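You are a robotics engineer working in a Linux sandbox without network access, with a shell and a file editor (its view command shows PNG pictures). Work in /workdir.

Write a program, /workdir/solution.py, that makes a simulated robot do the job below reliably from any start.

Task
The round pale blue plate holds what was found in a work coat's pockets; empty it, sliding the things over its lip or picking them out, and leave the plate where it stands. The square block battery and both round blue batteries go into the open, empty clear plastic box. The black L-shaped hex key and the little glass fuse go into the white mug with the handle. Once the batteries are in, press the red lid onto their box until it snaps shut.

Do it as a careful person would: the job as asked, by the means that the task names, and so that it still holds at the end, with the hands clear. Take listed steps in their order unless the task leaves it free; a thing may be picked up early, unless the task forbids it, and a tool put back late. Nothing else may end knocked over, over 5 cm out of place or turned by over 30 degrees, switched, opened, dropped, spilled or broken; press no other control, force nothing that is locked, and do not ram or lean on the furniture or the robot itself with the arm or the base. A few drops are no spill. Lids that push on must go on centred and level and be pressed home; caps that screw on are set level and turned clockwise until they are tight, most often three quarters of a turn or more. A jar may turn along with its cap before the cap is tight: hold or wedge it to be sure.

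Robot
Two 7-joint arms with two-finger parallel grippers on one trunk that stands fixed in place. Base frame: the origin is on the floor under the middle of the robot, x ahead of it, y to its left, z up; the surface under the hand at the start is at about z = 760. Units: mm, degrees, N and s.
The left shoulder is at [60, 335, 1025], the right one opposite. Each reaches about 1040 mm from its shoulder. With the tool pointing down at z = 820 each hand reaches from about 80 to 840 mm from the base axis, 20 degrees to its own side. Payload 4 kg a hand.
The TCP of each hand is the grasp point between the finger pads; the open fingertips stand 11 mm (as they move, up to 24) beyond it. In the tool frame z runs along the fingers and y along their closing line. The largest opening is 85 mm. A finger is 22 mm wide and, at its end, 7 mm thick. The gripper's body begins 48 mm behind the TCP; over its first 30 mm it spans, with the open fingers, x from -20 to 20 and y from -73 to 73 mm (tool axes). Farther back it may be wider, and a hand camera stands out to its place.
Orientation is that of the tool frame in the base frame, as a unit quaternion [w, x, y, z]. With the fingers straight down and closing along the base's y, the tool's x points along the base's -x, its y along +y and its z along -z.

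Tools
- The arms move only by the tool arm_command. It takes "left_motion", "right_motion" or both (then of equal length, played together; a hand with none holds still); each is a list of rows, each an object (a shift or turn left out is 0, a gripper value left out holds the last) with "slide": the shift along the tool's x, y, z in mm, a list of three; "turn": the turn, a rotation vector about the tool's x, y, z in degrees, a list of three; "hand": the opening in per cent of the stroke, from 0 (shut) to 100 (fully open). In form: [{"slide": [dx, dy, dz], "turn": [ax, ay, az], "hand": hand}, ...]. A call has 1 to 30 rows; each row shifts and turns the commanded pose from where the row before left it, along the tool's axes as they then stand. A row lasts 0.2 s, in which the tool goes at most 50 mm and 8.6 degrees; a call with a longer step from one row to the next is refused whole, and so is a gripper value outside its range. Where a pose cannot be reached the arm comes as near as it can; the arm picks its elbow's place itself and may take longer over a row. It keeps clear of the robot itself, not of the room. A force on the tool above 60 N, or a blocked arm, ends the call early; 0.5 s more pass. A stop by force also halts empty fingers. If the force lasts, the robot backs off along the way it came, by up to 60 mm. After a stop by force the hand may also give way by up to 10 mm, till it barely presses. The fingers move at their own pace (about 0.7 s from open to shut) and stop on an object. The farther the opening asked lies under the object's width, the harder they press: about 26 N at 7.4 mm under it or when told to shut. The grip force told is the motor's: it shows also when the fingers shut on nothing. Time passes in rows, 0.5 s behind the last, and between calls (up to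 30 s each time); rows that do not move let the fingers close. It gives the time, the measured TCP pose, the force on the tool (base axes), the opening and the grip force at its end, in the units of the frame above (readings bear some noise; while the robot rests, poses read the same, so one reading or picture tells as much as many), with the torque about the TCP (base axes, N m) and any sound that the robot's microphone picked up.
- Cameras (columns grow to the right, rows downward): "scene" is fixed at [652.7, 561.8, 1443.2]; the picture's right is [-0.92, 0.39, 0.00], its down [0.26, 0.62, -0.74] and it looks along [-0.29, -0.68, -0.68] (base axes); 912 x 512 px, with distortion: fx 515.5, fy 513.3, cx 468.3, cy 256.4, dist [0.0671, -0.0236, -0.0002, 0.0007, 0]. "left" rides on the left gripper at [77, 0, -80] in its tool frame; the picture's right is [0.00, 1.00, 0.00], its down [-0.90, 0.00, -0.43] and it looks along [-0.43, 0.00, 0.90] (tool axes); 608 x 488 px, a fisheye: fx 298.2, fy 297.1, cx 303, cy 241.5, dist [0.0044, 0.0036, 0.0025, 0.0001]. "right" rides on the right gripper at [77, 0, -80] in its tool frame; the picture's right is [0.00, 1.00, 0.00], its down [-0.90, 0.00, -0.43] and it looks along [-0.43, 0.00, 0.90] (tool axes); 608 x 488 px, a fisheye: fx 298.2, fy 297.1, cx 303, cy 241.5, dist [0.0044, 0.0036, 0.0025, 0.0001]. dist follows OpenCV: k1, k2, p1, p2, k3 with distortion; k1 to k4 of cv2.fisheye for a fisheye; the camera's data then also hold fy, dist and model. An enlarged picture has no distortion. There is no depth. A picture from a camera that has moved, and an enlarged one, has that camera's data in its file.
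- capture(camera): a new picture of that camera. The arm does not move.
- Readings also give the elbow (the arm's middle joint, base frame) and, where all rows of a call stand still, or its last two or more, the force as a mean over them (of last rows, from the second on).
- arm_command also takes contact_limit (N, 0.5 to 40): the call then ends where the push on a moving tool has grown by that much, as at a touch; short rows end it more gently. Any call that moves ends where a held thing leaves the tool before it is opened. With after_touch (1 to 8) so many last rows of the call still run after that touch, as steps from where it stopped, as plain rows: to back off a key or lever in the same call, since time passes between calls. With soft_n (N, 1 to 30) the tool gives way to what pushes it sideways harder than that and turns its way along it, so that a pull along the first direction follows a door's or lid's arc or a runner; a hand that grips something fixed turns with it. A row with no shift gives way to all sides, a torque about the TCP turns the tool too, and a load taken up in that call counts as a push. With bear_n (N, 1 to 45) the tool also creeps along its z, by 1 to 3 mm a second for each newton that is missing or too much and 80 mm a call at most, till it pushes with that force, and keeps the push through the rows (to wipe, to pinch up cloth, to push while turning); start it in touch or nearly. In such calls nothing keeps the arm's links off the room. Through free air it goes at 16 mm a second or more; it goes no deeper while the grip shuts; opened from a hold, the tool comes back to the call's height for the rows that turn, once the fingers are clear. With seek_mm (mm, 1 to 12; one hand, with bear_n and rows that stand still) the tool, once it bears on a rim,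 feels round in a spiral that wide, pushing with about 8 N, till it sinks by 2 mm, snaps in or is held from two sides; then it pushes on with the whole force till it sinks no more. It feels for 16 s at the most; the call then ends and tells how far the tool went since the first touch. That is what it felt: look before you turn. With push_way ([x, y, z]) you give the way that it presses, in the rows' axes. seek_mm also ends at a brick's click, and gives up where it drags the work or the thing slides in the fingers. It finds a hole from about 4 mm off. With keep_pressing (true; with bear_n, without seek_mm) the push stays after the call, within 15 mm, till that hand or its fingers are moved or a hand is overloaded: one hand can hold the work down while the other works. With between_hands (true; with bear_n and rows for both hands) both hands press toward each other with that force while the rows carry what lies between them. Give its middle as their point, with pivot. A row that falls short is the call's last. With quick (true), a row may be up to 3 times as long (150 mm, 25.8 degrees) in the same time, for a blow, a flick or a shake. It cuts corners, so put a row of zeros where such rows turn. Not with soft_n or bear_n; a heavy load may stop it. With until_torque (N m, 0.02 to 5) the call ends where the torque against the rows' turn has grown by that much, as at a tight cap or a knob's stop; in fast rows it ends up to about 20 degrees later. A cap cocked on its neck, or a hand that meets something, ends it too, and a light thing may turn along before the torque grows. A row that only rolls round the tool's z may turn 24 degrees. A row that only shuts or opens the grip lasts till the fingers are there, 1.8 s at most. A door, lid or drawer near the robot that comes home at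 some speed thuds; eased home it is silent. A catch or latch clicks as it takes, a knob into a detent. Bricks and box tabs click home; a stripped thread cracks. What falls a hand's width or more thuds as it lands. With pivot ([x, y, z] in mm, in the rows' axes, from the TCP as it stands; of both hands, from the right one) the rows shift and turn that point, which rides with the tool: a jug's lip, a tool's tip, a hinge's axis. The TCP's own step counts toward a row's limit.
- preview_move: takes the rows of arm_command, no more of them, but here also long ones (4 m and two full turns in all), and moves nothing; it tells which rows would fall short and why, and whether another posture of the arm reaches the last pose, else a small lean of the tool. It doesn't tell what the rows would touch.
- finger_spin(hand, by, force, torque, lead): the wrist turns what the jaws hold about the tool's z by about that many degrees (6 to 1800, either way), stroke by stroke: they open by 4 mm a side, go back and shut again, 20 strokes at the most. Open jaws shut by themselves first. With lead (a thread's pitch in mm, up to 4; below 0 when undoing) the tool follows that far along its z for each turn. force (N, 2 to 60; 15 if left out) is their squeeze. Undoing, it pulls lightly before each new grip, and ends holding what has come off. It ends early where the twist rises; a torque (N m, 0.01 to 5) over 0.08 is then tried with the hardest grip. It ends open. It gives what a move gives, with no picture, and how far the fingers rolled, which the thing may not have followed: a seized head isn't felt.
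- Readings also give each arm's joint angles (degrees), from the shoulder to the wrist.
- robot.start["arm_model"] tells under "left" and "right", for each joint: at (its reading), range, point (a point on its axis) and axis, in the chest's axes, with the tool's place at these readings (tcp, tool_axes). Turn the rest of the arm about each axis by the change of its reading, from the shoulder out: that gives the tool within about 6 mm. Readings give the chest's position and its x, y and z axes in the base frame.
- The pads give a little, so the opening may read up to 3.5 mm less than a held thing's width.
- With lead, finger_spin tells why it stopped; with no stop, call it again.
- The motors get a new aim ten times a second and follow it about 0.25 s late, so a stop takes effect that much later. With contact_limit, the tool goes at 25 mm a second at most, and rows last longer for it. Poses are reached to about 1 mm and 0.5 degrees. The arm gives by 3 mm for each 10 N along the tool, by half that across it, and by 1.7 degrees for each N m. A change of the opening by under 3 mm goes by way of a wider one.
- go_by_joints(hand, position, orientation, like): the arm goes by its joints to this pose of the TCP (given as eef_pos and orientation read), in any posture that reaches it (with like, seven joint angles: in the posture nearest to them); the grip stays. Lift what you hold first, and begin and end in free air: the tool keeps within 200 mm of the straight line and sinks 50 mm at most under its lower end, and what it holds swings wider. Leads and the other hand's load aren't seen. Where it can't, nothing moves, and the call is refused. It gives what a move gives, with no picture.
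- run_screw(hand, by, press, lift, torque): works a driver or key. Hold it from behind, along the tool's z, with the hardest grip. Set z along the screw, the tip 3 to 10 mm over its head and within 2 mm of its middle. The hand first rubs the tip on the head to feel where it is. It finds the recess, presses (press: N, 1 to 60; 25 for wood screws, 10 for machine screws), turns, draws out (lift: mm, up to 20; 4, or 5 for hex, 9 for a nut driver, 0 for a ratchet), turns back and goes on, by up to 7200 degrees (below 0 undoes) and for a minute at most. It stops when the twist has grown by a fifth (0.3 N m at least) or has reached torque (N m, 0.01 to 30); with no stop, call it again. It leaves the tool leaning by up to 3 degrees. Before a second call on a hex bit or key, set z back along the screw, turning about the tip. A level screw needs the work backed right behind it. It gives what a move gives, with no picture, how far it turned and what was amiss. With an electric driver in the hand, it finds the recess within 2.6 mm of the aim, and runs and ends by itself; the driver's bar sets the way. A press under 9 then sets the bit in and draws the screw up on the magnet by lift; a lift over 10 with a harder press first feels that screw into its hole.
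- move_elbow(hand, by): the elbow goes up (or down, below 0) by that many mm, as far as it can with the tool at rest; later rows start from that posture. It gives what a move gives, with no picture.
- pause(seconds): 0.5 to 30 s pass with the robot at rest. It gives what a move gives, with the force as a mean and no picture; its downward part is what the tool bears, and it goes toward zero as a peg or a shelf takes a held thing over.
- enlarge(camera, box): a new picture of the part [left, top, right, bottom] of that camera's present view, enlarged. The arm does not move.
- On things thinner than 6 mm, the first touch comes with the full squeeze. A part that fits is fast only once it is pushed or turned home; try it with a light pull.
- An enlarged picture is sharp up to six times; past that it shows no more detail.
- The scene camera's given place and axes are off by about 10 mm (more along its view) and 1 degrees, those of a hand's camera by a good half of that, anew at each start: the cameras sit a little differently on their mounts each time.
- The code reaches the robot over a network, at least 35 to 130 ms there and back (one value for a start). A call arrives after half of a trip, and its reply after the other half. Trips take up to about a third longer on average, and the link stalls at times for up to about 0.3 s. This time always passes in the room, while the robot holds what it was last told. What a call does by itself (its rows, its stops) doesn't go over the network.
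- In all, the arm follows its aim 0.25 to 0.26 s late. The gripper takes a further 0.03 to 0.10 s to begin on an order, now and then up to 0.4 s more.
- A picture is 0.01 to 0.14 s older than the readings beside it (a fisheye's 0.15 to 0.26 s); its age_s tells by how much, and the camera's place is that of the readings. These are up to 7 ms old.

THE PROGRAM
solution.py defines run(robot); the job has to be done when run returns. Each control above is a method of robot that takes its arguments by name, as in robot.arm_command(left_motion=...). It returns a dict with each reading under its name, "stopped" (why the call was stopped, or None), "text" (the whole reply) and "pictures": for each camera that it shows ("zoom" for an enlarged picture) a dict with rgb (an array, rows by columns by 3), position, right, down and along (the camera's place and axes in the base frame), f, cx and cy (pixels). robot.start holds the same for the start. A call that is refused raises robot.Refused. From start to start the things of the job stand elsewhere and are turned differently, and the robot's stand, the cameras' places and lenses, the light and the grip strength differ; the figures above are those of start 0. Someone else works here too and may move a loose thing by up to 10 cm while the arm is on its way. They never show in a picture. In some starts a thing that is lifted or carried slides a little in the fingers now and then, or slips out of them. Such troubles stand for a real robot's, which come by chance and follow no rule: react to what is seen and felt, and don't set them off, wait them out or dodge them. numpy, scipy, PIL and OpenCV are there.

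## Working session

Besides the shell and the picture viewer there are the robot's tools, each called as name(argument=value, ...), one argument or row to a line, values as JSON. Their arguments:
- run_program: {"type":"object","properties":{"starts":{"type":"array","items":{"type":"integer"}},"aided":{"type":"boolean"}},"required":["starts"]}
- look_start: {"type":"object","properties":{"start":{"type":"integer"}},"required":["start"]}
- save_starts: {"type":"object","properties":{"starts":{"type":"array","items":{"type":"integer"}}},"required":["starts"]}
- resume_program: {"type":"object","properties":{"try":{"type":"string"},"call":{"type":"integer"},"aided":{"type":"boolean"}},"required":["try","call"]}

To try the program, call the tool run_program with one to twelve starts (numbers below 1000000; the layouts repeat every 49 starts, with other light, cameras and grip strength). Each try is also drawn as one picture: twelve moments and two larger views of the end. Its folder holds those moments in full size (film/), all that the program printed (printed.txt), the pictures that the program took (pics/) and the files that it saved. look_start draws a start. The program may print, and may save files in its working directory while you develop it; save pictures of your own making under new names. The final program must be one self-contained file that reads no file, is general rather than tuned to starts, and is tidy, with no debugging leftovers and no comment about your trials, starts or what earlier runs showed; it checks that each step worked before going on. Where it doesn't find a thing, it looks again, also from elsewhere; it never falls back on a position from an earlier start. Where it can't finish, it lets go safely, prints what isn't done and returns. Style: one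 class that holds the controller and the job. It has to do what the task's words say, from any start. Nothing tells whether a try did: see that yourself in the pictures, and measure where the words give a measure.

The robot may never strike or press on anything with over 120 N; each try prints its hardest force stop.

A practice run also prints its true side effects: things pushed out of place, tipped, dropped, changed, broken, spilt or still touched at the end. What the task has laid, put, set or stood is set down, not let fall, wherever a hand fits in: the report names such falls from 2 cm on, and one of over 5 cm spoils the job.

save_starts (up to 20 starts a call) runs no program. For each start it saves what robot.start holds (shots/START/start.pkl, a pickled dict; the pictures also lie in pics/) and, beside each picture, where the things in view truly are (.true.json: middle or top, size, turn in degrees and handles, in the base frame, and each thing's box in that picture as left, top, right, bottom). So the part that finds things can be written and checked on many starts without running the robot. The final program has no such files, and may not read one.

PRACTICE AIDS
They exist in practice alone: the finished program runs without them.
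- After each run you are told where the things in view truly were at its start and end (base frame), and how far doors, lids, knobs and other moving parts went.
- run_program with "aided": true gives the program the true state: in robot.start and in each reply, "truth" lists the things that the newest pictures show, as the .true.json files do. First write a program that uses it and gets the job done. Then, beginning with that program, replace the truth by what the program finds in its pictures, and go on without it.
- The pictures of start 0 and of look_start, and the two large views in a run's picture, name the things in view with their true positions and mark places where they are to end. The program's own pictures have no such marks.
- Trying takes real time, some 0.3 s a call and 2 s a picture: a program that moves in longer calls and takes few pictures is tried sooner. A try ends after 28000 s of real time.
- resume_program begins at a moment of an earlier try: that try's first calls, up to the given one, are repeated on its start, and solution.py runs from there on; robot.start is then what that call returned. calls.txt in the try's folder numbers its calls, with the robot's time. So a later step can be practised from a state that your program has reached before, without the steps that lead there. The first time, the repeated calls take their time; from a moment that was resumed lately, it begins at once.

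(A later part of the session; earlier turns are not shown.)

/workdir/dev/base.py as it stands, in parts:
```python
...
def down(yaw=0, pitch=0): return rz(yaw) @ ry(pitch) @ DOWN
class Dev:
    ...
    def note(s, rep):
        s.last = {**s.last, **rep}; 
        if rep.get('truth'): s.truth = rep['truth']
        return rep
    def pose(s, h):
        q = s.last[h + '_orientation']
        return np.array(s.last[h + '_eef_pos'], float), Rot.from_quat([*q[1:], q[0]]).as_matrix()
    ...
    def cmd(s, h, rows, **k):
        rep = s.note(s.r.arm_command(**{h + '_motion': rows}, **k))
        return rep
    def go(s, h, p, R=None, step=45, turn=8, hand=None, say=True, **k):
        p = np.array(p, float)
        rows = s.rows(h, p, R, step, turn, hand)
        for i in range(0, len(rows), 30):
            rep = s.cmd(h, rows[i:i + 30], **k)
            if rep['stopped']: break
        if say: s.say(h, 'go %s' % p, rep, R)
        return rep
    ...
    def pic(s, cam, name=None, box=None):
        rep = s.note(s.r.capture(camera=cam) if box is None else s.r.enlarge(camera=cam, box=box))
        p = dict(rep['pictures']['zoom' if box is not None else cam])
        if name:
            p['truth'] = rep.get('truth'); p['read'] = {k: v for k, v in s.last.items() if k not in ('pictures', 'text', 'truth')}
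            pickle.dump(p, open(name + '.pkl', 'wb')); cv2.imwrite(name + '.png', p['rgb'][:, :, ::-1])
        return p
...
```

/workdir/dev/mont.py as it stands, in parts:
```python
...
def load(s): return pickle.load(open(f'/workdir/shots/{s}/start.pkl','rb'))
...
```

run_program(
  starts=[0],
)

```text
start 0: the program ran to its end; ended at 179 s after 131 calls; force stops 0; side effects: none; picture: runs/004_start0/film.png
truly, at the start (base frame, mm): block battery middle [428.0, -103.0, 788.0], turned -90.0 degrees; food box middle [490.0, 240.0, 797.0], turned -90.0 degrees; aa battery middle [378.0, -44.0, 771.0], turned -94.0 degrees; aa battery middle [347.0, -82.0, 772.0], turned -88.0 degrees; glass fuse middle [439.0, -33.0, 767.0], turned -90.0 degrees; mug middle [318.0, -305.0, 807.0], turned -30.0 degrees; hex key middle [401.0, -70.0, 767.0], turned 0.0 degrees; plate middle [397.0, -68.0, 774.0], turned -90.0 degrees; brown wire middle [279.0, -131.0, 762.0]; white wire middle [272.0, -138.0, 762.0]; black extension lead middle [451.0, 72.0, 765.0]; red wire tangle middle [258.0, -132.0, 762.0], turned -89.0 degrees; old toothbrush middle [298.0, 201.0, 771.0], turned -79.0 degrees; tweezer leaf middle [340.0, 261.0, 767.0], turned to 3.2 degrees (shut 3.0, open 0.0); lid middle [610.0, -150.0, 778.0], turned -90.0 degrees; cross bit middle [274.0, 192.0, 775.0], turned 10.0 degrees
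truly, at the end (base frame, mm): block battery middle [429.0, -104.0, 788.0], turned -91.0 degrees; food box middle [490.0, 240.0, 797.0], turned -90.0 degrees; aa battery middle [379.0, -44.0, 771.0], turned -95.0 degrees; aa battery middle [348.0, -82.0, 771.0], turned -89.0 degrees; glass fuse middle [441.0, -34.0, 767.0], turned -91.0 degrees; mug middle [318.0, -305.0, 807.0], turned -30.0 degrees; hex key middle [402.0, -71.0, 766.0], turned -1.0 degrees; plate middle [398.0, -69.0, 774.0], turned -91.0 degrees; extension lead coupler middle [532.0, -21.0, 768.0], turned -57.0 degrees; tweezer leaf middle [340.0, 261.0, 767.0], turned to 3.2 degrees (shut 3.0, open 0.0); bent tweezers middle [345.0, 269.0, 763.0], turned 41.0 degrees; black extension lead middle [451.0, 72.0, 765.0]; old toothbrush middle [298.0, 201.0, 771.0], turned -79.0 degrees; flex bracket middle [386.0, 338.0, 770.0], turned -90.0 degrees; screen flex cable middle [344.0, 328.0, 770.0], turned -90.0 degrees; cross bit middle [274.0, 192.0, 775.0], turned 10.0 degrees
truly, parts that move: tweezer leaf turns from 3 (shut) to 0 (open) degrees: 3.2 at the start, 3.2 to 3.2 on the way, 3.2 at the end; kitchen scale tare button slides from 0 (shut) to 2 (open) mm: -0 at the start, -0 to -0 on the way, -0 at the end; screwdriver swivel cap turns from 0 (shut) to 360 (open) degrees: 0 at the start, 0 to 0 on the way, 0 at the end; syringe plunger slides from 0 (shut) to 42 (open) mm: -0 at the start, -0 to -0 on the way, -0 at the end
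ar along as the tool got 
r plate -143 -> [ 390.9 -143.6  797.4]  F [-0.1, 1.3, 1.0] w 0.2 g 19.2 t 125.1 stopped in row 14 (right hand): the force on the tool changed by as much as was asked; the commanded pose now lies on the row's line, as far along as the tool got 
r plate -153 -> [ 390.9 -154.2  802.1]  F [-0.3, 0.9, 0.9] w 0.2 g 19.1 t 131.3 stopped in row 11 (right hand): the force on the tool changed by as much as was asked; the commanded pose now lies on the row's line, as far along as the tool got 
r plate -163 -> [ 390.2 -163.6  806.8]  F [-0.6, 0.2, 1.1] w 0.2 g 19.8 t 137.1 stopped in row 9 (right hand): the force on the tool changed by as much as was asked; the commanded pose now lies on the row's line, as far along as the tool got 
r plate -173 -> [ 389.1 -172.7  811.2]  F [-0.4, 0.7, 0.1] w 0.2 g 19.2 t 142.6 stopped in row 8 (right hand): the force on the tool changed by as much as was asked; the commanded pose now lies on the row's line, as far along as the tool got 
r go [ 397. -130.  930.] -> [ 396.  -128.8  929.6] rerr 0.4 F [0.9, 0.4, -0.3] w 0.2 g 19.3 t 144.5  
r grip 6.0 -> [ 396.2 -128.7  929.4]  F [-1.0, -0.3, -0.3] w 5.6 g 0.0 t 145.5  
r go [ 303. -296.  930.] -> [ 307.2 -296.3  931.3] rerr 0.3 F [0.2, -0.7, -0.2] w 5.6 g 0.0 t 147.4  
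r mug -> [ 301.2 -294.2  834.4]  F [0.3, -0.5, 1.6] w 5.5 g 0.1 t 154.8 stopped in row 20 (right hand): the force on the tool changed by as much as was asked; the commanded pose now lies on the row's line, as far along as the tool got 
r go [ 303. -296.  930.] -> [ 301.4 -295.4  929.7] rerr 0.3 F [0.2, 0.1, 0.3] w 5.9 g 0.1 t 156.5  
l go [490. 240. 880.] -> [486.5 240.5 877.8] rerr 0.1 F [-0.1, -0.5, -0.3] w 0.0 g 20.6 t 158.5  
l box floor -> [491.7 242.2 794.1]  F [-0.6, 0.8, 0.5] w 0.0 g 16.4 t 166.5 stopped in row 21 (left hand): the force on the tool changed by as much as was asked; the commanded pose now lies on the row's line, as far along as the tool got 
l go [490. 240. 880.] -> [489.9 239.7 878.1] rerr 0.1 F [-1.2, -0.3, -0.8] w 0.0 g 20.2 t 168.5  
l box rim -> [491.3 321.5 850.6]  F [-0.2, -0.6, 0.7] w 0.0 g 19.9 t 174.3 stopped in row 12 (left hand): the force on the tool changed by as much as was asked; the commanded pose now lies on the row's line, as far along as the tool got 
r go [ 450. -100. 1000.] -> [ 451.   -99.3 1001.2] rerr 0.2 F [-0.4, -0.2, -0.1] w 5.9 g 0.1 t 177.0  
l go [ 450.  200. 1000.] -> [ 449.   201.1 1000.5] rerr 0.1 F [0.6, -0.6, -0.3] w 85.1 g 0.0 t 178.7
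```

```bash
cd /workdir; cat $(ls -d runs/* | tail -1)/printed.txt
```

```text
r go [ 500. -150. 1000.] -> [ 500.1 -148.3  999.1] rerr 0.3 F [-0.3, -0.2, 0.0] w 0.2 g 19.3 t 2.2  
r pause -> [ 500.1 -148.1  999. ]  F [0.2, 0.3, -1.1] w 0.2 g 19.3 t 3.2  
r pause -> [ 500.1 -148.1  999. ]  F [0.4, 0.8, 0.7] w 0.2 g 19.1 t 4.3  
r pause -> [ 500.1 -148.1  999. ]  F [-0.3, 0.6, -0.1] w 0.2 g 19.5 t 5.4  
r pause -> [ 500.1 -148.1  999. ]  F [0.3, -0.3, -0.4] w 0.2 g 19.2 t 6.5  
r go [ 400. -150.  950.] -> [ 402.1 -150.1  949.2] rerr 0.5 F [-0.3, 0.0, -0.5] w 0.2 g 19.5 t 8.4  
r zero row -> [ 402.2 -150.2  949.3]  F [1.2, 0.2, -0.4] w 0.2 g 19.6 t 9.2  
r pause -> [ 402.2 -150.2  949.3]  F [0.1, -0.4, -0.2] w 0.2 g 18.9 t 10.3  
r pause -> [ 402.2 -150.2  949.3]  F [0.5, 0.2, -0.4] w 0.2 g 19.1 t 11.4  
r go [ 500. -150. 1000.] -> [ 498.2 -149.9 1000.6] rerr 0.4 F [0.0, 0.7, -0.2] w 0.2 g 19.4 t 13.5  
r pause -> [ 497.9 -150.  1000.6]  F [0.1, 0.2, -0.3] w 0.2 g 19.4 t 14.6  
r pause -> [ 497.9 -150.  1000.5]  F [0.9, 0.4, 0.1] w 0.2 g 19.3 t 15.7  
r go [ 500. -220.  850.] -> [ 499.4 -220.9  850.6] rerr 0.5 F [-0.7, 0.5, 0.0] w 0.2 g 19.5 t 17.1  
r table -> [ 500.6 -219.2  783.8]  F [-0.1, -1.2, 0.1] w 0.2 g 19.2 t 22.9 stopped in row 11 (right hand): the force on the tool changed by as much as was asked; the commanded pose now lies on the row's line, as far along as the tool got 
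r go [ 500. -220.  850.] -> [ 500.3 -220.7  849.8] rerr 0.2 F [-0.4, 1.1, -0.4] w 0.2 g 19.6 t 26.9  
r go [ 610. -150.  850.] -> [ 608.6 -147.8  849.3] rerr 0.1 F [-0.2, 0.2, 0.3] w 0.2 g 19.2 t 28.2  
r lid 610 -> [ 611.3 -150.9  807. ]  F [-0.4, -0.6, 1.2] w 0.2 g 16.0 t 33.2 stopped in row 8 (right hand): the force on the tool changed by as much as was asked; the commanded pose now lies on the row's line, as far along as the tool got 
r lid 586 -> [ 585.7 -150.8  806.8]  F [0.5, -0.3, 1.1] w 0.2 g 15.7 t 39.2 stopped in row 10 (right hand): the force on the tool changed by as much as was asked; the commanded pose now lies on the row's line, as far along as the tool got 
r lid 582 -> [ 581.3 -150.4  807. ]  F [-0.1, -0.6, 0.0] w 0.2 g 16.7 t 44.9 stopped in row 8 (right hand): the force on the tool changed by as much as was asked; the commanded pose now lies on the row's line, as far along as the tool got 
r lid 579 -> [ 580.1 -149.3  806.9]  F [0.1, 1.6, 0.6] w 0.2 g 15.9 t 50.4 stopped in row 8 (right hand): the force on the tool changed by as much as was asked; the commanded pose now lies on the row's line, as far along as the tool got 
r lid 576 -> [ 576.5 -149.4  810.5]  F [-0.2, -0.3, 0.4] w 0.2 g 19.2 t 55.6 stopped in row 6 (right hand): the force on the tool changed by as much as was asked; the commanded pose now lies on the row's line, as far along as the tool got 
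r lid 573 -> [ 572.7 -149.5  803.8]  F [-0.4, 0.1, 0.0] w 0.2 g 19.8 t 61.7 stopped in row 10 (right hand): the force on the tool changed by as much as was asked; the commanded pose now lies on the row's line, as far along as the tool got 
r lid 570 -> [ 568.4 -148.6  800.6]  F [0.3, -0.3, 0.9] w 0.2 g 19.4 t 68.5 stopped in row 13 (right hand): the force on the tool changed by as much as was asked; the commanded pose now lies on the row's line, as far along as the tool got 
r lid 565 -> [ 564.6 -150.5  789.5]  F [0.0, 0.4, 0.0] w 0.2 g 19.6 t 75.4  
r lid 560 -> [ 559.8 -151.   790.5]  F [0.5, 0.2, 0.1] w 0.2 g 19.9 t 82.5  
r lid 557 -> [ 556.7 -150.8  790.2]  F [0.4, 0.4, -0.1] w 0.2 g 19.6 t 91.2  
r go [ 500. -150.  880.] -> [ 501.5 -149.1  880.6] rerr 0.3 F [-0.3, 0.4, -0.7] w 0.2 g 19.3 t 95.1  
r go [ 397. -110.  880.] -> [ 393.1 -111.4  879.1] rerr 0.4 F [0.1, 0.4, 0.3] w 0.2 g 19.7 t 96.3  
r plate -113 -> [ 388.5 -114.   788.1]  F [-0.3, 0.4, -0.3] w 0.2 g 15.6 t 103.2 stopped in row 18 (right hand): the force on the tool changed by as much as was asked; the commanded pose now lies on the row's line, as far along as the tool got 
r plate -123 -> [ 390.6 -124.1  787.8]  F [-0.4, 0.0, 0.4] w 0.2 g 19.8 t 110.8 stopped in row 18 (right hand): the force on the tool changed by as much as was asked; the commanded pose now lies on the row's line, as far along as the tool got 
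r plate -133 -> [ 390. -132.  792.]  F [-0.6, -0.4, 1.4] w 0.2 g 19.4 t 118.4 stopped in row 18 (right hand): the force on the tool changed by as much as was asked; the commanded pose now lies on the row's line, as far along as the tool got 
r plate -143 -> [ 390.9 -143.6  797.4]  F [-0.1, 1.3, 1.0] w 0.2 g 19.2 t 125.1 stopped in row 14 (right hand): the force on the tool changed by as much as was asked; the commanded pose now lies on the row's line, as far along as the tool got 
r plate -153 -> [ 390.9 -154.2  802.1]  F [-0.3, 0.9, 0.9] w 0.2 g 19.1 t 131.3 stopped in row 11 (right hand): the force on the tool changed by as much as was asked; the commanded pose now lies on the row's line, as far along as the tool got 
r plate -163 -> [ 390.2 -163.6  806.8]  F [-0.6, 0.2, 1.1] w 0.2 g 19.8 t 137.1 stopped in row 9 (right hand): the force on the tool changed by as much as was asked; the commanded pose now lies on the row's line, as far along as the tool got 
r plate -173 -> [ 389.1 -172.7  811.2]  F [-0.4, 0.7, 0.1] w 0.2 g 19.2 t 142.6 stopped in row 8 (right hand): the force on the tool changed by as much as was asked; the commanded pose now lies on the row's line, as far along as the tool got 
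r go [ 397. -130.  930.] -> [ 396.  -128.8  929.6] rerr 0.4 F [0.9, 0.4, -0.3] w 0.2 g 19.3 t 144.5  
r grip 6.0 -> [ 396.2 -128.7  929.4]  F [-1.0, -0.3, -0.3] w 5.6 g 0.0 t 145.5  
r go [ 303. -296.  930.] -> [ 307.2 -296.3  931.3] rerr 0.3 F [0.2, -0.7, -0.2] w 5.6 g 0.0 t 147.4  
r mug -> [ 301.2 -294.2  834.4]  F [0.3, -0.5, 1.6] w 5.5 g 0.1 t 154.8 stopped in row 20 (right hand): the force on the tool changed by as much as was asked; the commanded pose now lies on the row's line, as far along as the tool got 
r go [ 303. -296.  930.] -> [ 301.4 -295.4  929.7] rerr 0.3 F [0.2, 0.1, 0.3] w 5.9 g 0.1 t 156.5  
l go [490. 240. 880.] -> [486.5 240.5 877.8] rerr 0.1 F [-0.1, -0.5, -0.3] w 0.0 g 20.6 t 158.5  
l box floor -> [491.7 242.2 794.1]  F [-0.6, 0.8, 0.5] w 0.0 g 16.4 t 166.5 stopped in row 21 (left hand): the force on the tool changed by as much as was asked; the commanded pose now lies on the row's line, as far along as the tool got 
l go [490. 240. 880.] -> [489.9 239.7 878.1] rerr 0.1 F [-1.2, -0.3, -0.8] w 0.0 g 20.2 t 168.5  
l box rim -> [491.3 321.5 850.6]  F [-0.2, -0.6, 0.7] w 0.0 g 19.9 t 174.3 stopped in row 12 (left hand): the force on the tool changed by as much as was asked; the commanded pose now lies on the row's line, as far along as the tool got 
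r go [ 450. -100. 1000.] -> [ 451.   -99.3 1001.2] rerr 0.2 F [-0.4, -0.2, -0.1] w 5.9 g 0.1 t 177.0  
l go [ 450.  200. 1000.] -> [ 449.   201.1 1000.5] rerr 0.1 F [0.6, -0.6, -0.3] w 85.1 g 0.0 t 178.7  
```

```bash
cd /workdir; cat > dev/e3.py <<'E'
def run(robot):
    d = Dev(robot)
    h='right'
    pc,Rc=d.pose(h)
    def rel(dp,R=None,step=45,tag='',**k):
        nonlocal pc,Rc
        dp=np.array(dp,float); R=Rc if R is None else R
        rv=Rot.from_matrix(Rc.T@R).as_rotvec(degrees=True)
        n=max(1,int(np.ceil(max(np.linalg.norm(dp)/step,np.linalg.norm(rv)/8))))
        rows=[]; p0,_=d.pose(h)
        for i in range(n):
            rows.append({'slide':(Rc.T@dp/n).tolist(),'turn':(rv/n).tolist()}); Rc=Rc@Rot.from_rotvec(rv/n,degrees=True).as_matrix()
        pc=pc+dp
        d.cmd(h,rows,**k); p,Rm=d.pose(h)
        print(tag,dp,'err vs integrated',p-pc,'step err',p-p0-dp,'rot',Rot.from_matrix(Rm@Rc.T).as_rotvec(degrees=True).round(2).tolist())
    rel([100,70,-150])
    for i in range(3):
        rel([-100,0,0]); rel([100,0,0])
    for i in range(3):
        rel([0,0,-60],step=10); rel([0,0,60],step=10)
    for i in range(2):
        rel([0,0,-30],step=3,contact_limit=3); rel([0,0,30],step=10)
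    for dp in [[1,0,0],[1,0,0],[1,0,0],[-1,0,0],[-1,0,0],[-1,0,0],[-1,0,0],[0,2,0],[0,2,0],[0,-2,0],[0,-2,0],[0,0,-1],[0,0,-1],[0,0,1],[0,0,1],[0,0,1]]: rel(dp)
    rel([0,0,0],down(-90)); rel([0,0,0],down(0)); rel([0,0,0],down(0,20)); rel([0,0,0],down(0))
    k=0
    for h,c in (('right',np.array([430,-150,760.])),('left',np.array([480,200,760.]))):
        s=-1 if h=='right' else 1
        for off,yaw,pit in [((0,0,260),0,0),((90,0,230),0,22),((0,0,180),s*45,10),((0,-s*30,250),s*90,0),((-20,0,170),s*135,15),((-40,40,230),s*180,0),((0,0,300),0,10)]:
            if yaw==0 and k%7==6: d.go(h,c+[0,0,300],down(s*90),say=False)
            d.go(h,c+off,down(yaw,pit)); d.pic(h,'cal_%s%d'%(h,k%7)); k+=1
        d.go(h,[380,s*300,1100],down(0))
E
cat dev/base.py dev/e3.py > solution.py
```

```text
(no output)
```

run_program(
  starts=[0],
  aided=true,
)

```text
start 0: the program ran to its end; ended at 86 s after 69 calls; force stops 0; side effects: none; picture: runs/005_start0/film.png
truly, at the start (base frame, mm): block battery middle [428.0, -103.0, 788.0], turned -90.0 degrees; food box middle [490.0, 240.0, 797.0], turned -90.0 degrees; aa battery middle [378.0, -44.0, 771.0], turned -94.0 degrees; aa battery middle [347.0, -82.0, 772.0], turned -88.0 degrees; glass fuse middle [439.0, -33.0, 767.0], turned -90.0 degrees; mug middle [318.0, -305.0, 807.0], turned -30.0 degrees; hex key middle [401.0, -70.0, 767.0], turned 0.0 degrees; plate middle [397.0, -68.0, 774.0], turned -90.0 degrees; brown wire middle [279.0, -131.0, 762.0]; white wire middle [272.0, -138.0, 762.0]; black extension lead middle [451.0, 72.0, 765.0]; red wire tangle middle [258.0, -132.0, 762.0], turned -89.0 degrees; old toothbrush middle [298.0, 201.0, 771.0], turned -79.0 degrees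; tweezer leaf middle [340.0, 261.0, 767.0], turned to 3.2 degrees (shut 3.0, open 0.0); lid middle [610.0, -150.0, 778.0], turned -90.0 degrees; cross bit middle [274.0, 192.0, 775.0], turned 10.0 degrees
truly, at the end (base frame, mm): block battery middle [428.0, -103.0, 788.0], turned -90.0 degrees; food box middle [490.0, 240.0, 797.0], turned -90.0 degrees; aa battery middle [378.0, -44.0, 771.0], turned -94.0 degrees; aa battery middle [347.0, -82.0, 772.0], turned -88.0 degrees; glass fuse middle [439.0, -33.0, 767.0], turned -90.0 degrees; mug middle [318.0, -305.0, 807.0], turned -30.0 degrees; hex key middle [401.0, -70.0, 767.0], turned 0.0 degrees; flex bracket middle [386.0, 338.0, 770.0], turned -90.0 degrees; screen flex cable middle [344.0, 328.0, 770.0], turned -90.0 degrees; board flex cable middle [343.0, 349.0, 770.0], turned -90.0 degrees; phone battery middle [345.0, 347.0, 768.0], turned -90.0 degrees; battery bracket middle [389.0, 371.0, 770.0], turned -90.0 degrees; opened phone middle [357.0, 347.0, 767.0], turned -90.0 degrees; tweezer leaf middle [340.0, 261.0, 767.0], turned to 3.2 degrees (shut 3.0, open 0.0); sensor ribbon middle [361.0, 403.0, 775.0]; bent tweezers middle [345.0, 269.0, 763.0], turned 41.0 degrees
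truly, parts that move: tweezer leaf turns from 3 (shut) to 0 (open) degrees: 3.2 at the start, 3.2 to 3.2 on the way, 3.2 at the end; kitchen scale tare button slides from 0 (shut) to 2 (open) mm: -0 at the start, -0 to -0 on the way, -0 at the end; screwdriver swivel cap turns from 0 (shut) to 360 (open) degrees: 0 at the start, 0 to 0 on the way, 0 at the end
r [-0.1 -0.2 -1. ] rot [0.11, 0.0, -0.11]
 [ 0.  0. -1.] err vs integrated [-0.4  0.1 -0. ] step err [ 0.4  1.  -0.2] rot [0.0, 0.0, 0.0]
 [ 0.  0. -1.] err vs integrated [-0.3  0.1 -1.3] step err [ 0.1  0.  -1.3] rot [0.0, 0.0, 0.0]
 [0. 0. 1.] err vs integrated [-0.2  0.1 -0.7] step err [0.1 0.  0.6] rot [0.11, 0.0, -0.11]
 [0. 0. 1.] err vs integrated [-0.3  0.1 -0.4] step err [-0.1  0.   0.3] rot [0.11, -0.11, 0.0]
 [0. 0. 1.] err vs integrated [-0.2 -0.1 -0.5] step err [ 0.1 -0.2 -0.1] rot [0.11, 0.0, 0.0]
 [0. 0. 0.] err vs integrated [ 1.  -0.7  0.2] step err [ 1.2 -0.6  0.7] rot [-0.08, -0.08, -0.16]
 [0. 0. 0.] err vs integrated [ 0.5 -0.6 -0.2] step err [-0.5  0.1 -0.4] rot [-0.11, 0.0, -0.0]
 [0. 0. 0.] err vs integrated [0.2 0.6 0.5] step err [-0.3  1.2  0.7] rot [0.34, -0.19, -0.06]
 [0. 0. 0.] err vs integrated [ 0.4 -0.1  0.8] step err [ 0.2 -0.7  0.3] rot [-0.23, -0.11, 0.0]
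r go [ 430. -150. 1020.] -> [ 428.3 -150.  1019.7] rerr 0.4 F [-0.3, -0.6, 0.1] w 85.3 g 0.0 t 50.1  
r go [ 520. -150.  990.] -> [ 523.6 -149.6  991.2] rerr 0.3 F [-0.3, -0.1, 0.2] w 85.3 g 0.2 t 51.5  
r go [ 430. -150.  940.] -> [ 426.7 -151.8  937.2] rerr 0.2 F [0.8, -0.5, -0.6] w 85.3 g 0.3 t 53.6  
r go [ 430. -120. 1010.] -> [ 431.8 -118.  1011.1] rerr 0.4 F [0.3, 0.3, -0.3] w 85.3 g 0.0 t 55.6  
r go [ 410. -150.  930.] -> [ 407.9 -150.6  930.5] rerr 0.4 F [-0.2, 0.1, 0.1] w 85.3 g 0.0 t 57.6  
r go [ 390. -110.  990.] -> [ 391.  -111.6  989.2] rerr 0.4 F [0.0, -0.5, 0.0] w 85.3 g 0.0 t 59.5  
r go [ 430. -150. 1060.] -> [ 431.  -150.1 1060.1] rerr 0.6 F [-0.1, -0.2, 0.5] w 85.3 g 0.1 t 65.7  
r go [ 380. -300. 1100.] -> [ 378.5 -300.6 1098.9] rerr 0.4 F [-0.6, 0.0, 0.0] w 85.3 g 0.1 t 67.4  
l go [ 480.  200. 1020.] -> [ 479.8  201.  1023. ] rerr 0.1 F [0.1, 0.4, 0.4] w 85.2 g 0.0 t 68.8  
l go [570. 200. 990.] -> [570.5 201.1 988.2] rerr 0.2 F [1.1, 0.7, 0.2] w 85.2 g 0.0 t 70.2  
l go [480. 200. 940.] -> [479.9 198.4 940. ] rerr 0.4 F [0.1, 0.6, 0.1] w 85.2 g 0.1 t 72.1  
l go [ 480.  170. 1010.] -> [ 479.7  169.7 1010. ] rerr 0.4 F [0.4, 0.5, 0.9] w 85.2 g 0.1 t 74.1  
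l go [460. 200. 930.] -> [460.  200.2 928.3] rerr 0.1 F [-0.2, -0.6, 0.1] w 85.2 g 0.0 t 76.0  
l go [440. 240. 990.] -> [439.2 239.  990.9] rerr 0.4 F [-0.5, -0.5, 0.2] w 85.2 g 0.0 t 77.9  
l go [ 480.  200. 1060.] -> [ 480.3  200.2 1058.9] rerr 0.2 F [-0.1, -0.3, 0.0] w 85.2 g 0.0 t 84.0  
l go [ 380.  300. 1100.] -> [ 379.2  302.4 1101.8] rerr 0.1 F [-0.1, 0.1, -0.1] w 85.2 g 0.0 t 85.7
```

```bash
cd /workdir; cat $(ls -d runs/* | tail -1)/printed.txt | head -32
```

```text
 [ 100.   70. -150.] err vs integrated [-1.7  3.3 -1.3] step err [-1.7  3.3 -1.3] rot [0.0, 0.0, 0.0]
 [-100.    0.    0.] err vs integrated [ 1.2  1.6 -1.3] step err [ 2.9 -1.7  0. ] rot [0.0, -0.23, -0.11]
 [100.   0.   0.] err vs integrated [-0.4  3.   0.4] step err [-1.6  1.4  1.7] rot [0.0, 0.23, 0.0]
 [-100.    0.    0.] err vs integrated [-1.5 -0.3 -0.7] step err [-1.1 -3.3 -1.1] rot [0.0, -0.23, -0.11]
 [100.   0.   0.] err vs integrated [ 0.5  1.7 -1.2] step err [ 2.   2.  -0.5] rot [0.11, 0.23, 0.0]
 [-100.    0.    0.] err vs integrated [-2.6 -0.7  2. ] step err [-3.1 -2.4  3.2] rot [0.0, -0.23, -0.11]
 [100.   0.   0.] err vs integrated [-0.9 -1.   1.2] step err [ 1.7 -0.3 -0.8] rot [0.0, 0.0, 0.0]
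 [  0.   0. -60.] err vs integrated [ 0.4 -0.1  1.3] step err [1.3 0.9 0.1] rot [0.0, 0.0, 0.0]
 [ 0.  0. 60.] err vs integrated [0.6 1.1 1.7] step err [0.2 1.2 0.4] rot [0.11, -0.11, -0.11]
 [  0.   0. -60.] err vs integrated [0.7 0.5 0.4] step err [ 0.1 -0.6 -1.3] rot [0.0, 0.0, 0.0]
 [ 0.  0. 60.] err vs integrated [ 1.1  0.9 -0.9] step err [ 0.4  0.4 -1.3] rot [0.0, -0.11, 0.0]
 [  0.   0. -60.] err vs integrated [-0.7 -1.4 -1.2] step err [-1.8 -2.3 -0.3] rot [0.0, 0.0, -0.11]
 [ 0.  0. 60.] err vs integrated [-0.7  1.9  0.8] step err [0.  3.3 2. ] rot [0.11, -0.11, 0.0]
 [  0.   0. -30.] err vs integrated [ 0.3  0.8 -0. ] step err [ 1.  -1.1 -0.8] rot [0.0, 0.0, 0.0]
 [ 0.  0. 30.] err vs integrated [ 0.4 -0.4  0.1] step err [ 0.1 -1.2  0.1] rot [0.11, -0.11, -0.11]
 [  0.   0. -30.] err vs integrated [ 0.5  0.3 -0.6] step err [ 0.1  0.7 -0.7] rot [0.0, 0.0, 0.0]
 [ 0.  0. 30.] err vs integrated [ 1.2 -1.3  1.5] step err [ 0.7 -1.6  2.1] rot [0.11, -0.11, -0.11]
 [1. 0. 0.] err vs integrated [ 0.2 -1.   1.2] step err [-1.   0.3 -0.3] rot [0.0, 0.0, 0.0]
 [1. 0. 0.] err vs integrated [ 0.5 -0.2  1.1] step err [ 0.3  0.8 -0.1] rot [0.0, 0.0, 0.0]
 [1. 0. 0.] err vs integrated [0.8 0.2 0.9] step err [ 0.3  0.4 -0.2] rot [0.0, 0.0, 0.0]
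 [-1.  0.  0.] err vs integrated [0.7 0.6 0.7] step err [-0.1  0.4 -0.2] rot [0.0, 0.0, 0.0]
 [-1.  0.  0.] err vs integrated [0.3 0.1 1.1] step err [-0.4 -0.5  0.4] rot [0.0, -0.11, -0.11]
 [-1.  0.  0.] err vs integrated [0.4 0.4 1.1] step err [0.1 0.3 0. ] rot [0.0, 0.0, 0.0]
 [-1.  0.  0.] err vs integrated [-0.2  0.7  1. ] step err [-0.6  0.3 -0.1] rot [0.11, -0.11, -0.11]
 [0. 2. 0.] err vs integrated [-0.9  0.4  0.9] step err [-0.7 -0.3 -0.1] rot [0.0, 0.0, 0.0]
 [0. 2. 0.] err vs integrated [-1.1  0.   0.1] step err [-0.2 -0.4 -0.8] rot [0.0, 0.0, 0.0]
 [ 0. -2.  0.] err vs integrated [-0.7 -0.7  1.2] step err [ 0.4 -0.7  1.1] rot [0.11, 0.0, -0.11]
 [ 0. -2.  0.] err vs integrated [-0.8 -0.9  0.2] step err [-0.1 -0.2 -1. ] rot [0.11, 0.0, -0.11]
 [ 0.  0. -1.] err vs integrated [-0.4  0.1 -0. ] step err [ 0.4  1.  -0.2] rot [0.0, 0.0, 0.0]
 [ 0.  0. -1.] err vs integrated [-0.3  0.1 -1.3] step err [ 0.1  0.  -1.3] rot [0.0, 0.0, 0.0]
 [0. 0. 1.] err vs integrated [-0.2  0.1 -0.7] step err [0.1 0.  0.6] rot [0.11, 0.0, -0.11]
 [0. 0. 1.] err vs integrated [-0.3  0.1 -0.4] step err [-0.1  0.   0.3] rot [0.11, -0.11, 0.0]
```

```bash
cd /workdir
cat > dev/cal0.py <<'E'
import pickle,numpy as np,cv2,sys,time
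from scipy.optimize import least_squares
from scipy.spatial.transform import Rotation as Rot
np.set_printoptions(precision=2,suppress=True)
class View:
    def __init__(s,p):
        s.rgb=p['rgb']; s.p0=np.array(p['position'],float); s.R0=np.stack([p['right'],p['down'],p['along']],1)
        s.f=np.array([p['f'],p.get('fy',p['f'])]); s.c=np.array([p['cx'],p['cy']]); s.k=np.array(p['dist'])
        s.set(np.zeros(9))
    def set(s,x):
        s.p=s.p0+s.R0@x[:3]; s.R=s.R0@Rot.from_rotvec(x[3:6],degrees=True).as_matrix(); s.ff=s.f*(1+x[6]/100); s.cc=s.c+x[7:9]
    def proj(s,P):
        q=(P-s.p)@s.R; r=np.hypot(q[...,0],q[...,1])+1e-9; t=np.arctan2(r,q[...,2]); t2=t*t; k=s.k
        d=t*(1+t2*(k[0]+t2*(k[1]+t2*(k[2]+t2*k[3]))))
        return q[...,:2]*(d/r)[...,None]*s.ff+s.cc
    def rays(s,uv):
        m=(uv-s.cc)/s.ff; d=np.linalg.norm(m,axis=-1)+1e-9; t=d.copy(); k=s.k
        for _ in range(6): t2=t*t; t=d/(1+t2*(k[0]+t2*(k[1]+t2*(k[2]+t2*k[3]))))
        return np.concatenate([m*(np.sin(t)/d)[...,None],np.cos(t)[...,None]],-1)@s.R.T
def calib(V,c,free=6):
    res=1.0; n=600
    g=np.stack(np.meshgrid(np.arange(n),np.arange(n)),-1)*res+c[:2]-n*res/2
    P=np.concatenate([g,np.full((n,n,1),c[2])],-1)
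    sift=cv2.SIFT_create(1500,contrastThreshold=0.015); F=[]
    for v in V:
        uv=v.proj(P).astype(np.float32); im=cv2.remap(cv2.cvtColor(v.rgb,cv2.COLOR_RGB2GRAY),uv[...,0],uv[...,1],cv2.INTER_CUBIC)
        m=((uv[...,1]<280)|((uv[...,1]<400)&(abs(uv[...,0]-303)<85)))&(uv[...,1]>8)&(np.linalg.norm(uv-v.c,axis=-1)<290)
        k,d=sift.detectAndCompute(im,m.astype(np.uint8))
        xy=np.array([a.pt for a in k])*res+c[:2]-n*res/2
        F.append((xy,d,v.proj(np.c_[xy,np.full(len(xy),c[2])])))
    M=[]
    bf=cv2.BFMatcher()
    for i in range(len(V)):
        for j in range(i):
            mm=[(a.queryIdx,a.trainIdx) for a,b in bf.knnMatch(F[i][1],F[j][1],2) if a.distance<0.75*b.distance]
            mm=np.array(mm); ok=np.linalg.norm(F[i][0][mm[:,0]]-F[j][0][mm[:,1]],axis=1)<35
            M.append((i,j,F[i][2][mm[ok,0]],F[j][2][mm[ok,1]]))
    print([len(m[2]) for m in M])
    def full(x): return np.r_[x,np.zeros(9-len(x))]
    def geo(x):
        for v in V: v.set(full(x))
        out=[];Z=[]
        for i,j,a,b in M:
            ra,rb=V[i].rays(a),V[j].rays(b); t=V[j].p-V[i].p
            nrm=np.cross(ra,rb); s2=(nrm**2).sum(1)
            e=nrm@t/np.sqrt((np.cross(t,ra)**2).sum(1)+(np.cross(t,rb)**2).sum(1))
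            out.append(e*298)
            la=(np.cross(t,rb)*nrm).sum(1)/s2; Z.append(V[i].p+la[:,None]*ra)
        return np.concatenate(out),np.concatenate(Z)
    x=np.zeros(free)
    for fs in (2,0.3):
        r=least_squares(lambda x:np.r_[geo(x)[0],x/np.array([6,6,6,.6,.6,.6,1,3,3])[:free]*0.3],x,loss='cauchy',f_scale=fs); x=r.x
    e,Z=geo(x); ok=abs(e)<0.5
    h,b=np.histogram(Z[ok,2],np.arange(750,775,1.0))
    J=r.jac; sd=np.sqrt(np.diag(np.linalg.inv(J.T@J)))*0.25
    print('x',x,'sd',sd,'med',np.median(abs(e)).round(3),'z hist',h)
    return x
if __name__=='__main__':
  for h,c in (('right',[430,-150,760]),('left',[480,200,760])):
    V=[View(pickle.load(open(f'runs/005_start0/cal_{h}{i}.pkl','rb'))) for i in range(7)]
    t=time.time(); calib(V,np.array(c,float)); print(time.time()-t); 
    for v in V: v.set(np.zeros(9))
    calib(V,np.array(c,float),9)
    for sub in ([0,1,2,3],[0,1,3],[0,1,3,5]):
        for v in V: v.set(np.zeros(9))
        calib([V[i] for i in sub],np.array(c,float))
E
python3 dev/cal0.py
```

```text
[178, 141, 73, 121, 101, 110, 105, 149, 125, 95, 179, 244, 113, 149, 185, 318, 166, 105, 126, 109, 163]
x [ 4.39  2.24  9.79  0.05  0.45 -1.14] sd [0.1  0.11 0.17 0.02 0.02 0.03] med 0.385 z hist [ 36  53  93 190 200 135  88  85  78  54  55  30  33  33  32  20  33  27
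  28  22  26  22  24  28]
5.9534525871276855
[178, 141, 73, 121, 101, 110, 105, 149, 125, 95, 179, 244, 113, 149, 185, 318, 166, 105, 126, 109, 163]
x [ 4.2   1.9   9.55  0.2   0.22 -1.18  0.01 -1.35 -1.05] sd [0.11 0.13 0.19 0.05 0.07 0.03 0.06 0.4  0.29] med 0.382 z hist [ 24  48  96 195 219 109  94  69  78  57  45  38  32  38  30  30  26  33
  27  21  30  19  24  32]
[178, 141, 73, 121, 101, 110]
x [ 5.71  0.81 15.51 -0.    0.22 -1.4 ] sd [0.31 0.21 0.42 0.04 0.05 0.07] med 0.268 z hist [ 13  28  59  99 102  40  16  19   5   6   9   3   6   4   8   8  10   6
   6   9  11   2   5  12]
[178, 121, 101]
x [ 4.59  3.8   6.25  0.19  0.41 -1.63] sd [0.41 0.7  2.81 0.05 0.06 0.09] med 0.214 z hist [ 1 20 48 75 66 24 13  6  4  1  1  1  2  2  3  1  3  5  1  4  4  4  3 11]
[178, 121, 101, 179, 244, 149]
x [ 5.12  4.18  6.91  0.22  0.3  -1.1 ] sd [0.15 0.22 0.37 0.03 0.03 0.07] med 0.213 z hist [ 24  20  36  90 135  72  38  25  32  17  23  13   4  11   8   5   9   8
   5   3   5  11   8  21]
[212, 192, 149, 118, 136, 109, 108, 169, 104, 108, 162, 235, 127, 104, 145, 306, 212, 162, 126, 100, 172]
x [-4.18  3.06 -8.96 -0.28  0.12  0.13] sd [0.1  0.04 0.16 0.01 0.02 0.03] med 0.41 z hist [  5   4   5   3  14   5   3   4   7  13  13  17  20  40  22  41  54  40
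  58  52  63  60  66 100]
7.022811651229858
[212, 192, 149, 118, 136, 109, 108, 169, 104, 108, 162, 235, 127, 104, 145, 306, 212, 162, 126, 100, 172]
x [-4.17  3.01 -8.53 -0.17  0.09  0.12 -0.14 -0.15 -0.58] sd [0.13 0.05 0.36 0.05 0.07 0.03 0.1  0.4  0.26] med 0.407 z hist [  3   8   1   3  11   9   2   5   7  11   8  18  22  33  31  37  55  35
  60  50  61  61  65 104]
[212, 192, 149, 118, 136, 109]
x [-10.2   -0.44  -0.13  -0.65   0.97  -0.54] sd [0.29 0.18 0.46 0.03 0.05 0.09] med 0.367 z hist [ 0  0  1  0  2  0  1  1  0  4  5  8 10  3  8  9 12 19 20 15 22 31 28 49]
[212, 118, 136]
x [ -4.55   5.75 -24.39  -0.44   0.24  -0.84] sd [0.38 0.64 2.54 0.05 0.06 0.1 ] med 0.223 z hist [ 0  0  0  0  0  1  0  0  0  0  1  0  0  0  0  1  4 11  8 25 22 21 15 16]
[212, 118, 136, 162, 235, 104]
x [ -5.21   7.18 -24.12  -0.28   0.18   0.01] sd [0.18 0.26 0.57 0.02 0.03 0.05] med 0.274 z hist [ 1  1  1  0  4  0  4  1  1  3  3  4  1  8  9 13 18 27 37 26 39 30 30 40]
```

```bash
cd /workdir; cat > dev/cal1.py <<'E'
from cal0 import *
import cal0
def matches(V,c):
    res=0.8; n=750
    g=np.stack(np.meshgrid(np.arange(n),np.arange(n)),-1)*res+c[:2]-n*res/2
    P=np.concatenate([g,np.full((n,n,1),c[2])],-1)
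    sift=cv2.SIFT_create(2500,contrastThreshold=0.015,enable_precise_upscale=True); F=[]
    for v in V:
        uv=v.proj(P).astype(np.float32); im=cv2.remap(cv2.cvtColor(v.rgb,cv2.COLOR_RGB2GRAY),uv[...,0],uv[...,1],cv2.INTER_CUBIC)
        m=((uv[...,1]<280)|((uv[...,1]<400)&(abs(uv[...,0]-303)<85)))&(uv[...,1]>8)&(np.linalg.norm(uv-v.c,axis=-1)<290)
        k,d=sift.detectAndCompute(im,m.astype(np.uint8))
        xy=np.array([a.pt for a in k])*res+c[:2]-n*res/2
        F.append((xy,d,v.proj(np.c_[xy,np.full(len(xy),c[2])])))
    M=[]; bf=cv2.BFMatcher()
    for i in range(len(V)):
        for j in range(i):
            mm=np.array([(a.queryIdx,a.trainIdx) for a,b in bf.knnMatch(F[i][1],F[j][1],2) if a.distance<0.75*b.distance]); ok=np.linalg.norm(F[i][0][mm[:,0]]-F[j][0][mm[:,1]],axis=1)<35
            M.append((i,j,F[i][2][mm[ok,0]],F[j][2][mm[ok,1]]))
    return M
for h,c in (('right',[430,-150,760]),('left',[480,200,760])):
    V=[View(pickle.load(open(f'runs/005_start0/cal_{h}{i}.pkl','rb'))) for i in range(7)]
    M=matches(V,np.array(c,float))
    def geo(x):
        for i,v in enumerate(V): v.set(x[:9]+np.r_[x[9+6*i:15+6*i],0,0,0])
        out=[];Z=[]
        for i,j,a,b in M:
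            ra,rb=V[i].rays(a),V[j].rays(b); t=V[j].p-V[i].p
            nrm=np.cross(ra,rb); s2=(nrm**2).sum(1)
            out.append(298*nrm@t/np.sqrt((np.cross(t,ra)**2).sum(1)+(np.cross(t,rb)**2).sum(1)))
            la=(np.cross(t,rb)*nrm).sum(1)/s2; Z.append(V[i].p+la[:,None]*ra)
        return np.concatenate(out),np.concatenate(Z)
    for sp,sr,sf in ((0.01,0.001,.01),(1.5,0.2,.01),(1.5,0.2,1)):
        sg=np.r_[6,6,6,.6,.6,.6,sf,3*sf,3*sf,np.tile([sp]*3+[sr]*3,7)]
        x=np.zeros(len(sg))
        for fs in (2,0.3):
            def f(x):
                e=geo(x)[0]; return np.r_[np.sign(e)*fs*np.sqrt(np.log1p((e/fs)**2))/0.3,x/sg]
            x=least_squares(f,x,x_scale=sg,max_nfev=12).x
        e,Z=geo(x); print(h,'med',np.median(abs(e)).round(3),x[:9]); 
        if sp>1: print(x[9:].reshape(-1,6))
        print(np.histogram(Z[abs(e)<0.4,2],np.arange(750,775,1.0))[0])
E
cd dev; sed -i "s#'runs/005#'../runs/005#" cal1.py; python3 cal1.py
```

```text
right med 0.371 [ 4.61  2.14  9.7   0.03  0.39 -1.04  0.   -0.   -0.01]
[ 33  46  71 177 201 137  99  73  78  50  40  27  37  35  14  16  28  29
  36  24  22  27  24  24]
right med 0.156 [ 5.69  3.95  4.29  0.06  0.1  -0.51  0.    0.   -0.  ]
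[[-0.11  0.04  0.22 -0.21 -0.07 -0.1 ]
 [-0.5   0.19 -0.22  0.23  0.09 -0.04]
 [-0.05 -0.88  0.15 -0.04  0.01 -0.14]
 [ 0.23  0.6   0.48 -0.05 -0.03  0.07]
 [-0.06 -0.37  0.13  0.03 -0.02 -0.07]
 [ 0.15  0.48 -0.36  0.03  0.    0.01]
 [ 0.68  0.18 -0.14  0.02  0.03  0.22]]
[  5   3   7   4  11  16  24  43  75 249 605 372 138  94  54  51  30  29
  28  28  37  28  40  35]
right med 0.154 [ 5.69  4.24  2.69 -0.14  0.16 -0.47  1.12  0.26  1.59]
[[-0.08  0.03  0.27 -0.21 -0.06 -0.1 ]
 [-0.46  0.39 -0.16  0.33  0.1  -0.04]
 [-0.12 -0.71  0.07 -0.06  0.05 -0.13]
 [ 0.24  0.45  0.46 -0.1  -0.06  0.06]
 [ 0.01 -0.16  0.01  0.03 -0.06 -0.09]
 [ 0.06  0.41 -0.46  0.06  0.02  0.02]
 [ 0.7  -0.15 -0.01 -0.06  0.04  0.22]]
[  4   5   5   5   6  10  16  24  44  73 240 605 392 145  87  63  46  34
  18  34  33  32  29  36]
left med 0.398 [-4.22  3.36 -9.   -0.24  0.14  0.06  0.   -0.    0.  ]
[  0   4   5   4   2   8   8  10  13  16  23  12  24  32  36  48  46  48
  64  59  52  65  83 108]
left med 0.169 [-3.44  0.48 -0.19 -0.27  0.07  0.15  0.    0.    0.  ]
[[-0.33 -0.44  0.48  0.25 -0.01 -0.1 ]
 [ 0.38 -0.01  0.01 -0.29  0.01 -0.06]
 [-0.5  -1.03  0.07 -0.03 -0.04  0.23]
 [ 0.03  0.24  0.21 -0.13 -0.   -0.01]
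 [-0.02  0.29  0.09 -0.12  0.07  0.02]
 [-0.11  0.36 -1.02  0.18  0.01  0.14]
 [ 0.34  0.62  0.16  0.1  -0.04 -0.21]]
[  5   1   7   7  19  22  46 111 253 183 128 121 132 141 244 450 404 194
 112  69  42  35  40  36]
left med 0.171 [-3.49  0.89 -2.57 -0.56  0.05  0.21  1.44 -0.22  2.06]
[[-0.32 -0.73  0.51  0.22 -0.04 -0.1 ]
 [ 0.27  0.23  0.03 -0.14 -0.   -0.07]
 [-0.72 -0.97 -0.07 -0.1   0.    0.24]
 [ 0.14  0.16  0.24 -0.19 -0.01 -0.01]
 [ 0.07  0.55 -0.11 -0.15  0.03  0.02]
 [-0.15  0.22 -1.08  0.23  0.11  0.16]
 [ 0.5   0.59  0.32  0.07 -0.08 -0.21]]
[  4   4   7   7   6  13  21  31  73 190 249 134 108 147 131 177 341 458
 333 151  82  46  31  50]
```

```bash
cd /workdir; cat > dev/e4.py <<'E'
def run(robot):
    d = Dev(robot)
    k=0
    for h,c in (('right',np.array([430,-150,760.])),('left',np.array([480,200,760.]))):
        s=-1 if h=='right' else 1
        for off,yaw,pit in [((0,0,260),0,0),((90,0,230),0,22),((0,0,180),s*45,10),((0,-s*30,250),s*90,0),((-20,0,170),s*135,15),((-40,40,230),s*180,0),((0,0,300),0,10)]:
            if yaw==0 and k%7==6: d.go(h,c+[0,0,300],down(s*90),say=False)
            d.go(h,c+off,down(yaw,pit),say=False); d.note(robot.pause(seconds=0.5)); d.pic(h,'cal_%s%d'%(h,k%7)); k+=1
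        d.go(h,[380,s*300,1100],down(0),say=False)
E
cat dev/base.py dev/e4.py > solution.py
```

```text
(no output)
```

run_program(
  starts=[0],
  aided=true,
)

```text
start 0: the program ran to its end; ended at 52 s after 46 calls; force stops 0; side effects: none; picture: runs/006_start0/film.png
truly, at the start (base frame, mm): block battery middle [428.0, -103.0, 788.0], turned -90.0 degrees; food box middle [490.0, 240.0, 797.0], turned -90.0 degrees; aa battery middle [378.0, -44.0, 771.0], turned -94.0 degrees; aa battery middle [347.0, -82.0, 772.0], turned -88.0 degrees; glass fuse middle [439.0, -33.0, 767.0], turned -90.0 degrees; mug middle [318.0, -305.0, 807.0], turned -30.0 degrees; hex key middle [401.0, -70.0, 767.0], turned 0.0 degrees; plate middle [397.0, -68.0, 774.0], turned -90.0 degrees; brown wire middle [279.0, -131.0, 762.0]; white wire middle [272.0, -138.0, 762.0]; black extension lead middle [451.0, 72.0, 765.0]; red wire tangle middle [258.0, -132.0, 762.0], turned -89.0 degrees; old toothbrush middle [298.0, 201.0, 771.0], turned -79.0 degrees; tweezer leaf middle [340.0, 261.0, 767.0], turned to 3.2 degrees (shut 3.0, open 0.0); lid middle [610.0, -150.0, 778.0], turned -90.0 degrees; cross bit middle [274.0, 192.0, 775.0], turned 10.0 degrees
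truly, at the end (base frame, mm): block battery middle [428.0, -103.0, 788.0], turned -90.0 degrees; food box middle [490.0, 240.0, 797.0], turned -90.0 degrees; aa battery middle [378.0, -44.0, 771.0], turned -94.0 degrees; aa battery middle [347.0, -82.0, 772.0], turned -88.0 degrees; glass fuse middle [439.0, -33.0, 767.0], turned -90.0 degrees; mug middle [318.0, -305.0, 807.0], turned -30.0 degrees; hex key middle [401.0, -70.0, 767.0], turned 0.0 degrees; flex bracket middle [386.0, 338.0, 770.0], turned -90.0 degrees; screen flex cable middle [344.0, 328.0, 770.0], turned -90.0 degrees; board flex cable middle [343.0, 349.0, 770.0], turned -90.0 degrees; tweezer leaf middle [340.0, 261.0, 767.0], turned to 3.2 degrees (shut 3.0, open 0.0); phone battery middle [345.0, 347.0, 768.0], turned -90.0 degrees; opened phone middle [357.0, 347.0, 767.0], turned -90.0 degrees; battery bracket middle [389.0, 371.0, 770.0], turned -90.0 degrees; bent tweezers middle [345.0, 269.0, 763.0], turned 41.0 degrees; sensor ribbon middle [361.0, 403.0, 775.0]
truly, parts that move: tweezer leaf turns from 3 (shut) to 0 (open) degrees: 3.2 at the start, 3.2 to 3.2 on the way, 3.2 at the end; kitchen scale tare button slides from 0 (shut) to 2 (open) mm: -0 at the start, -0 to -0 on the way, -0 at the end; screwdriver swivel cap turns from 0 (shut) to 360 (open) degrees: 0 at the start, 0 to 0 on the way, 0 at the end
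```

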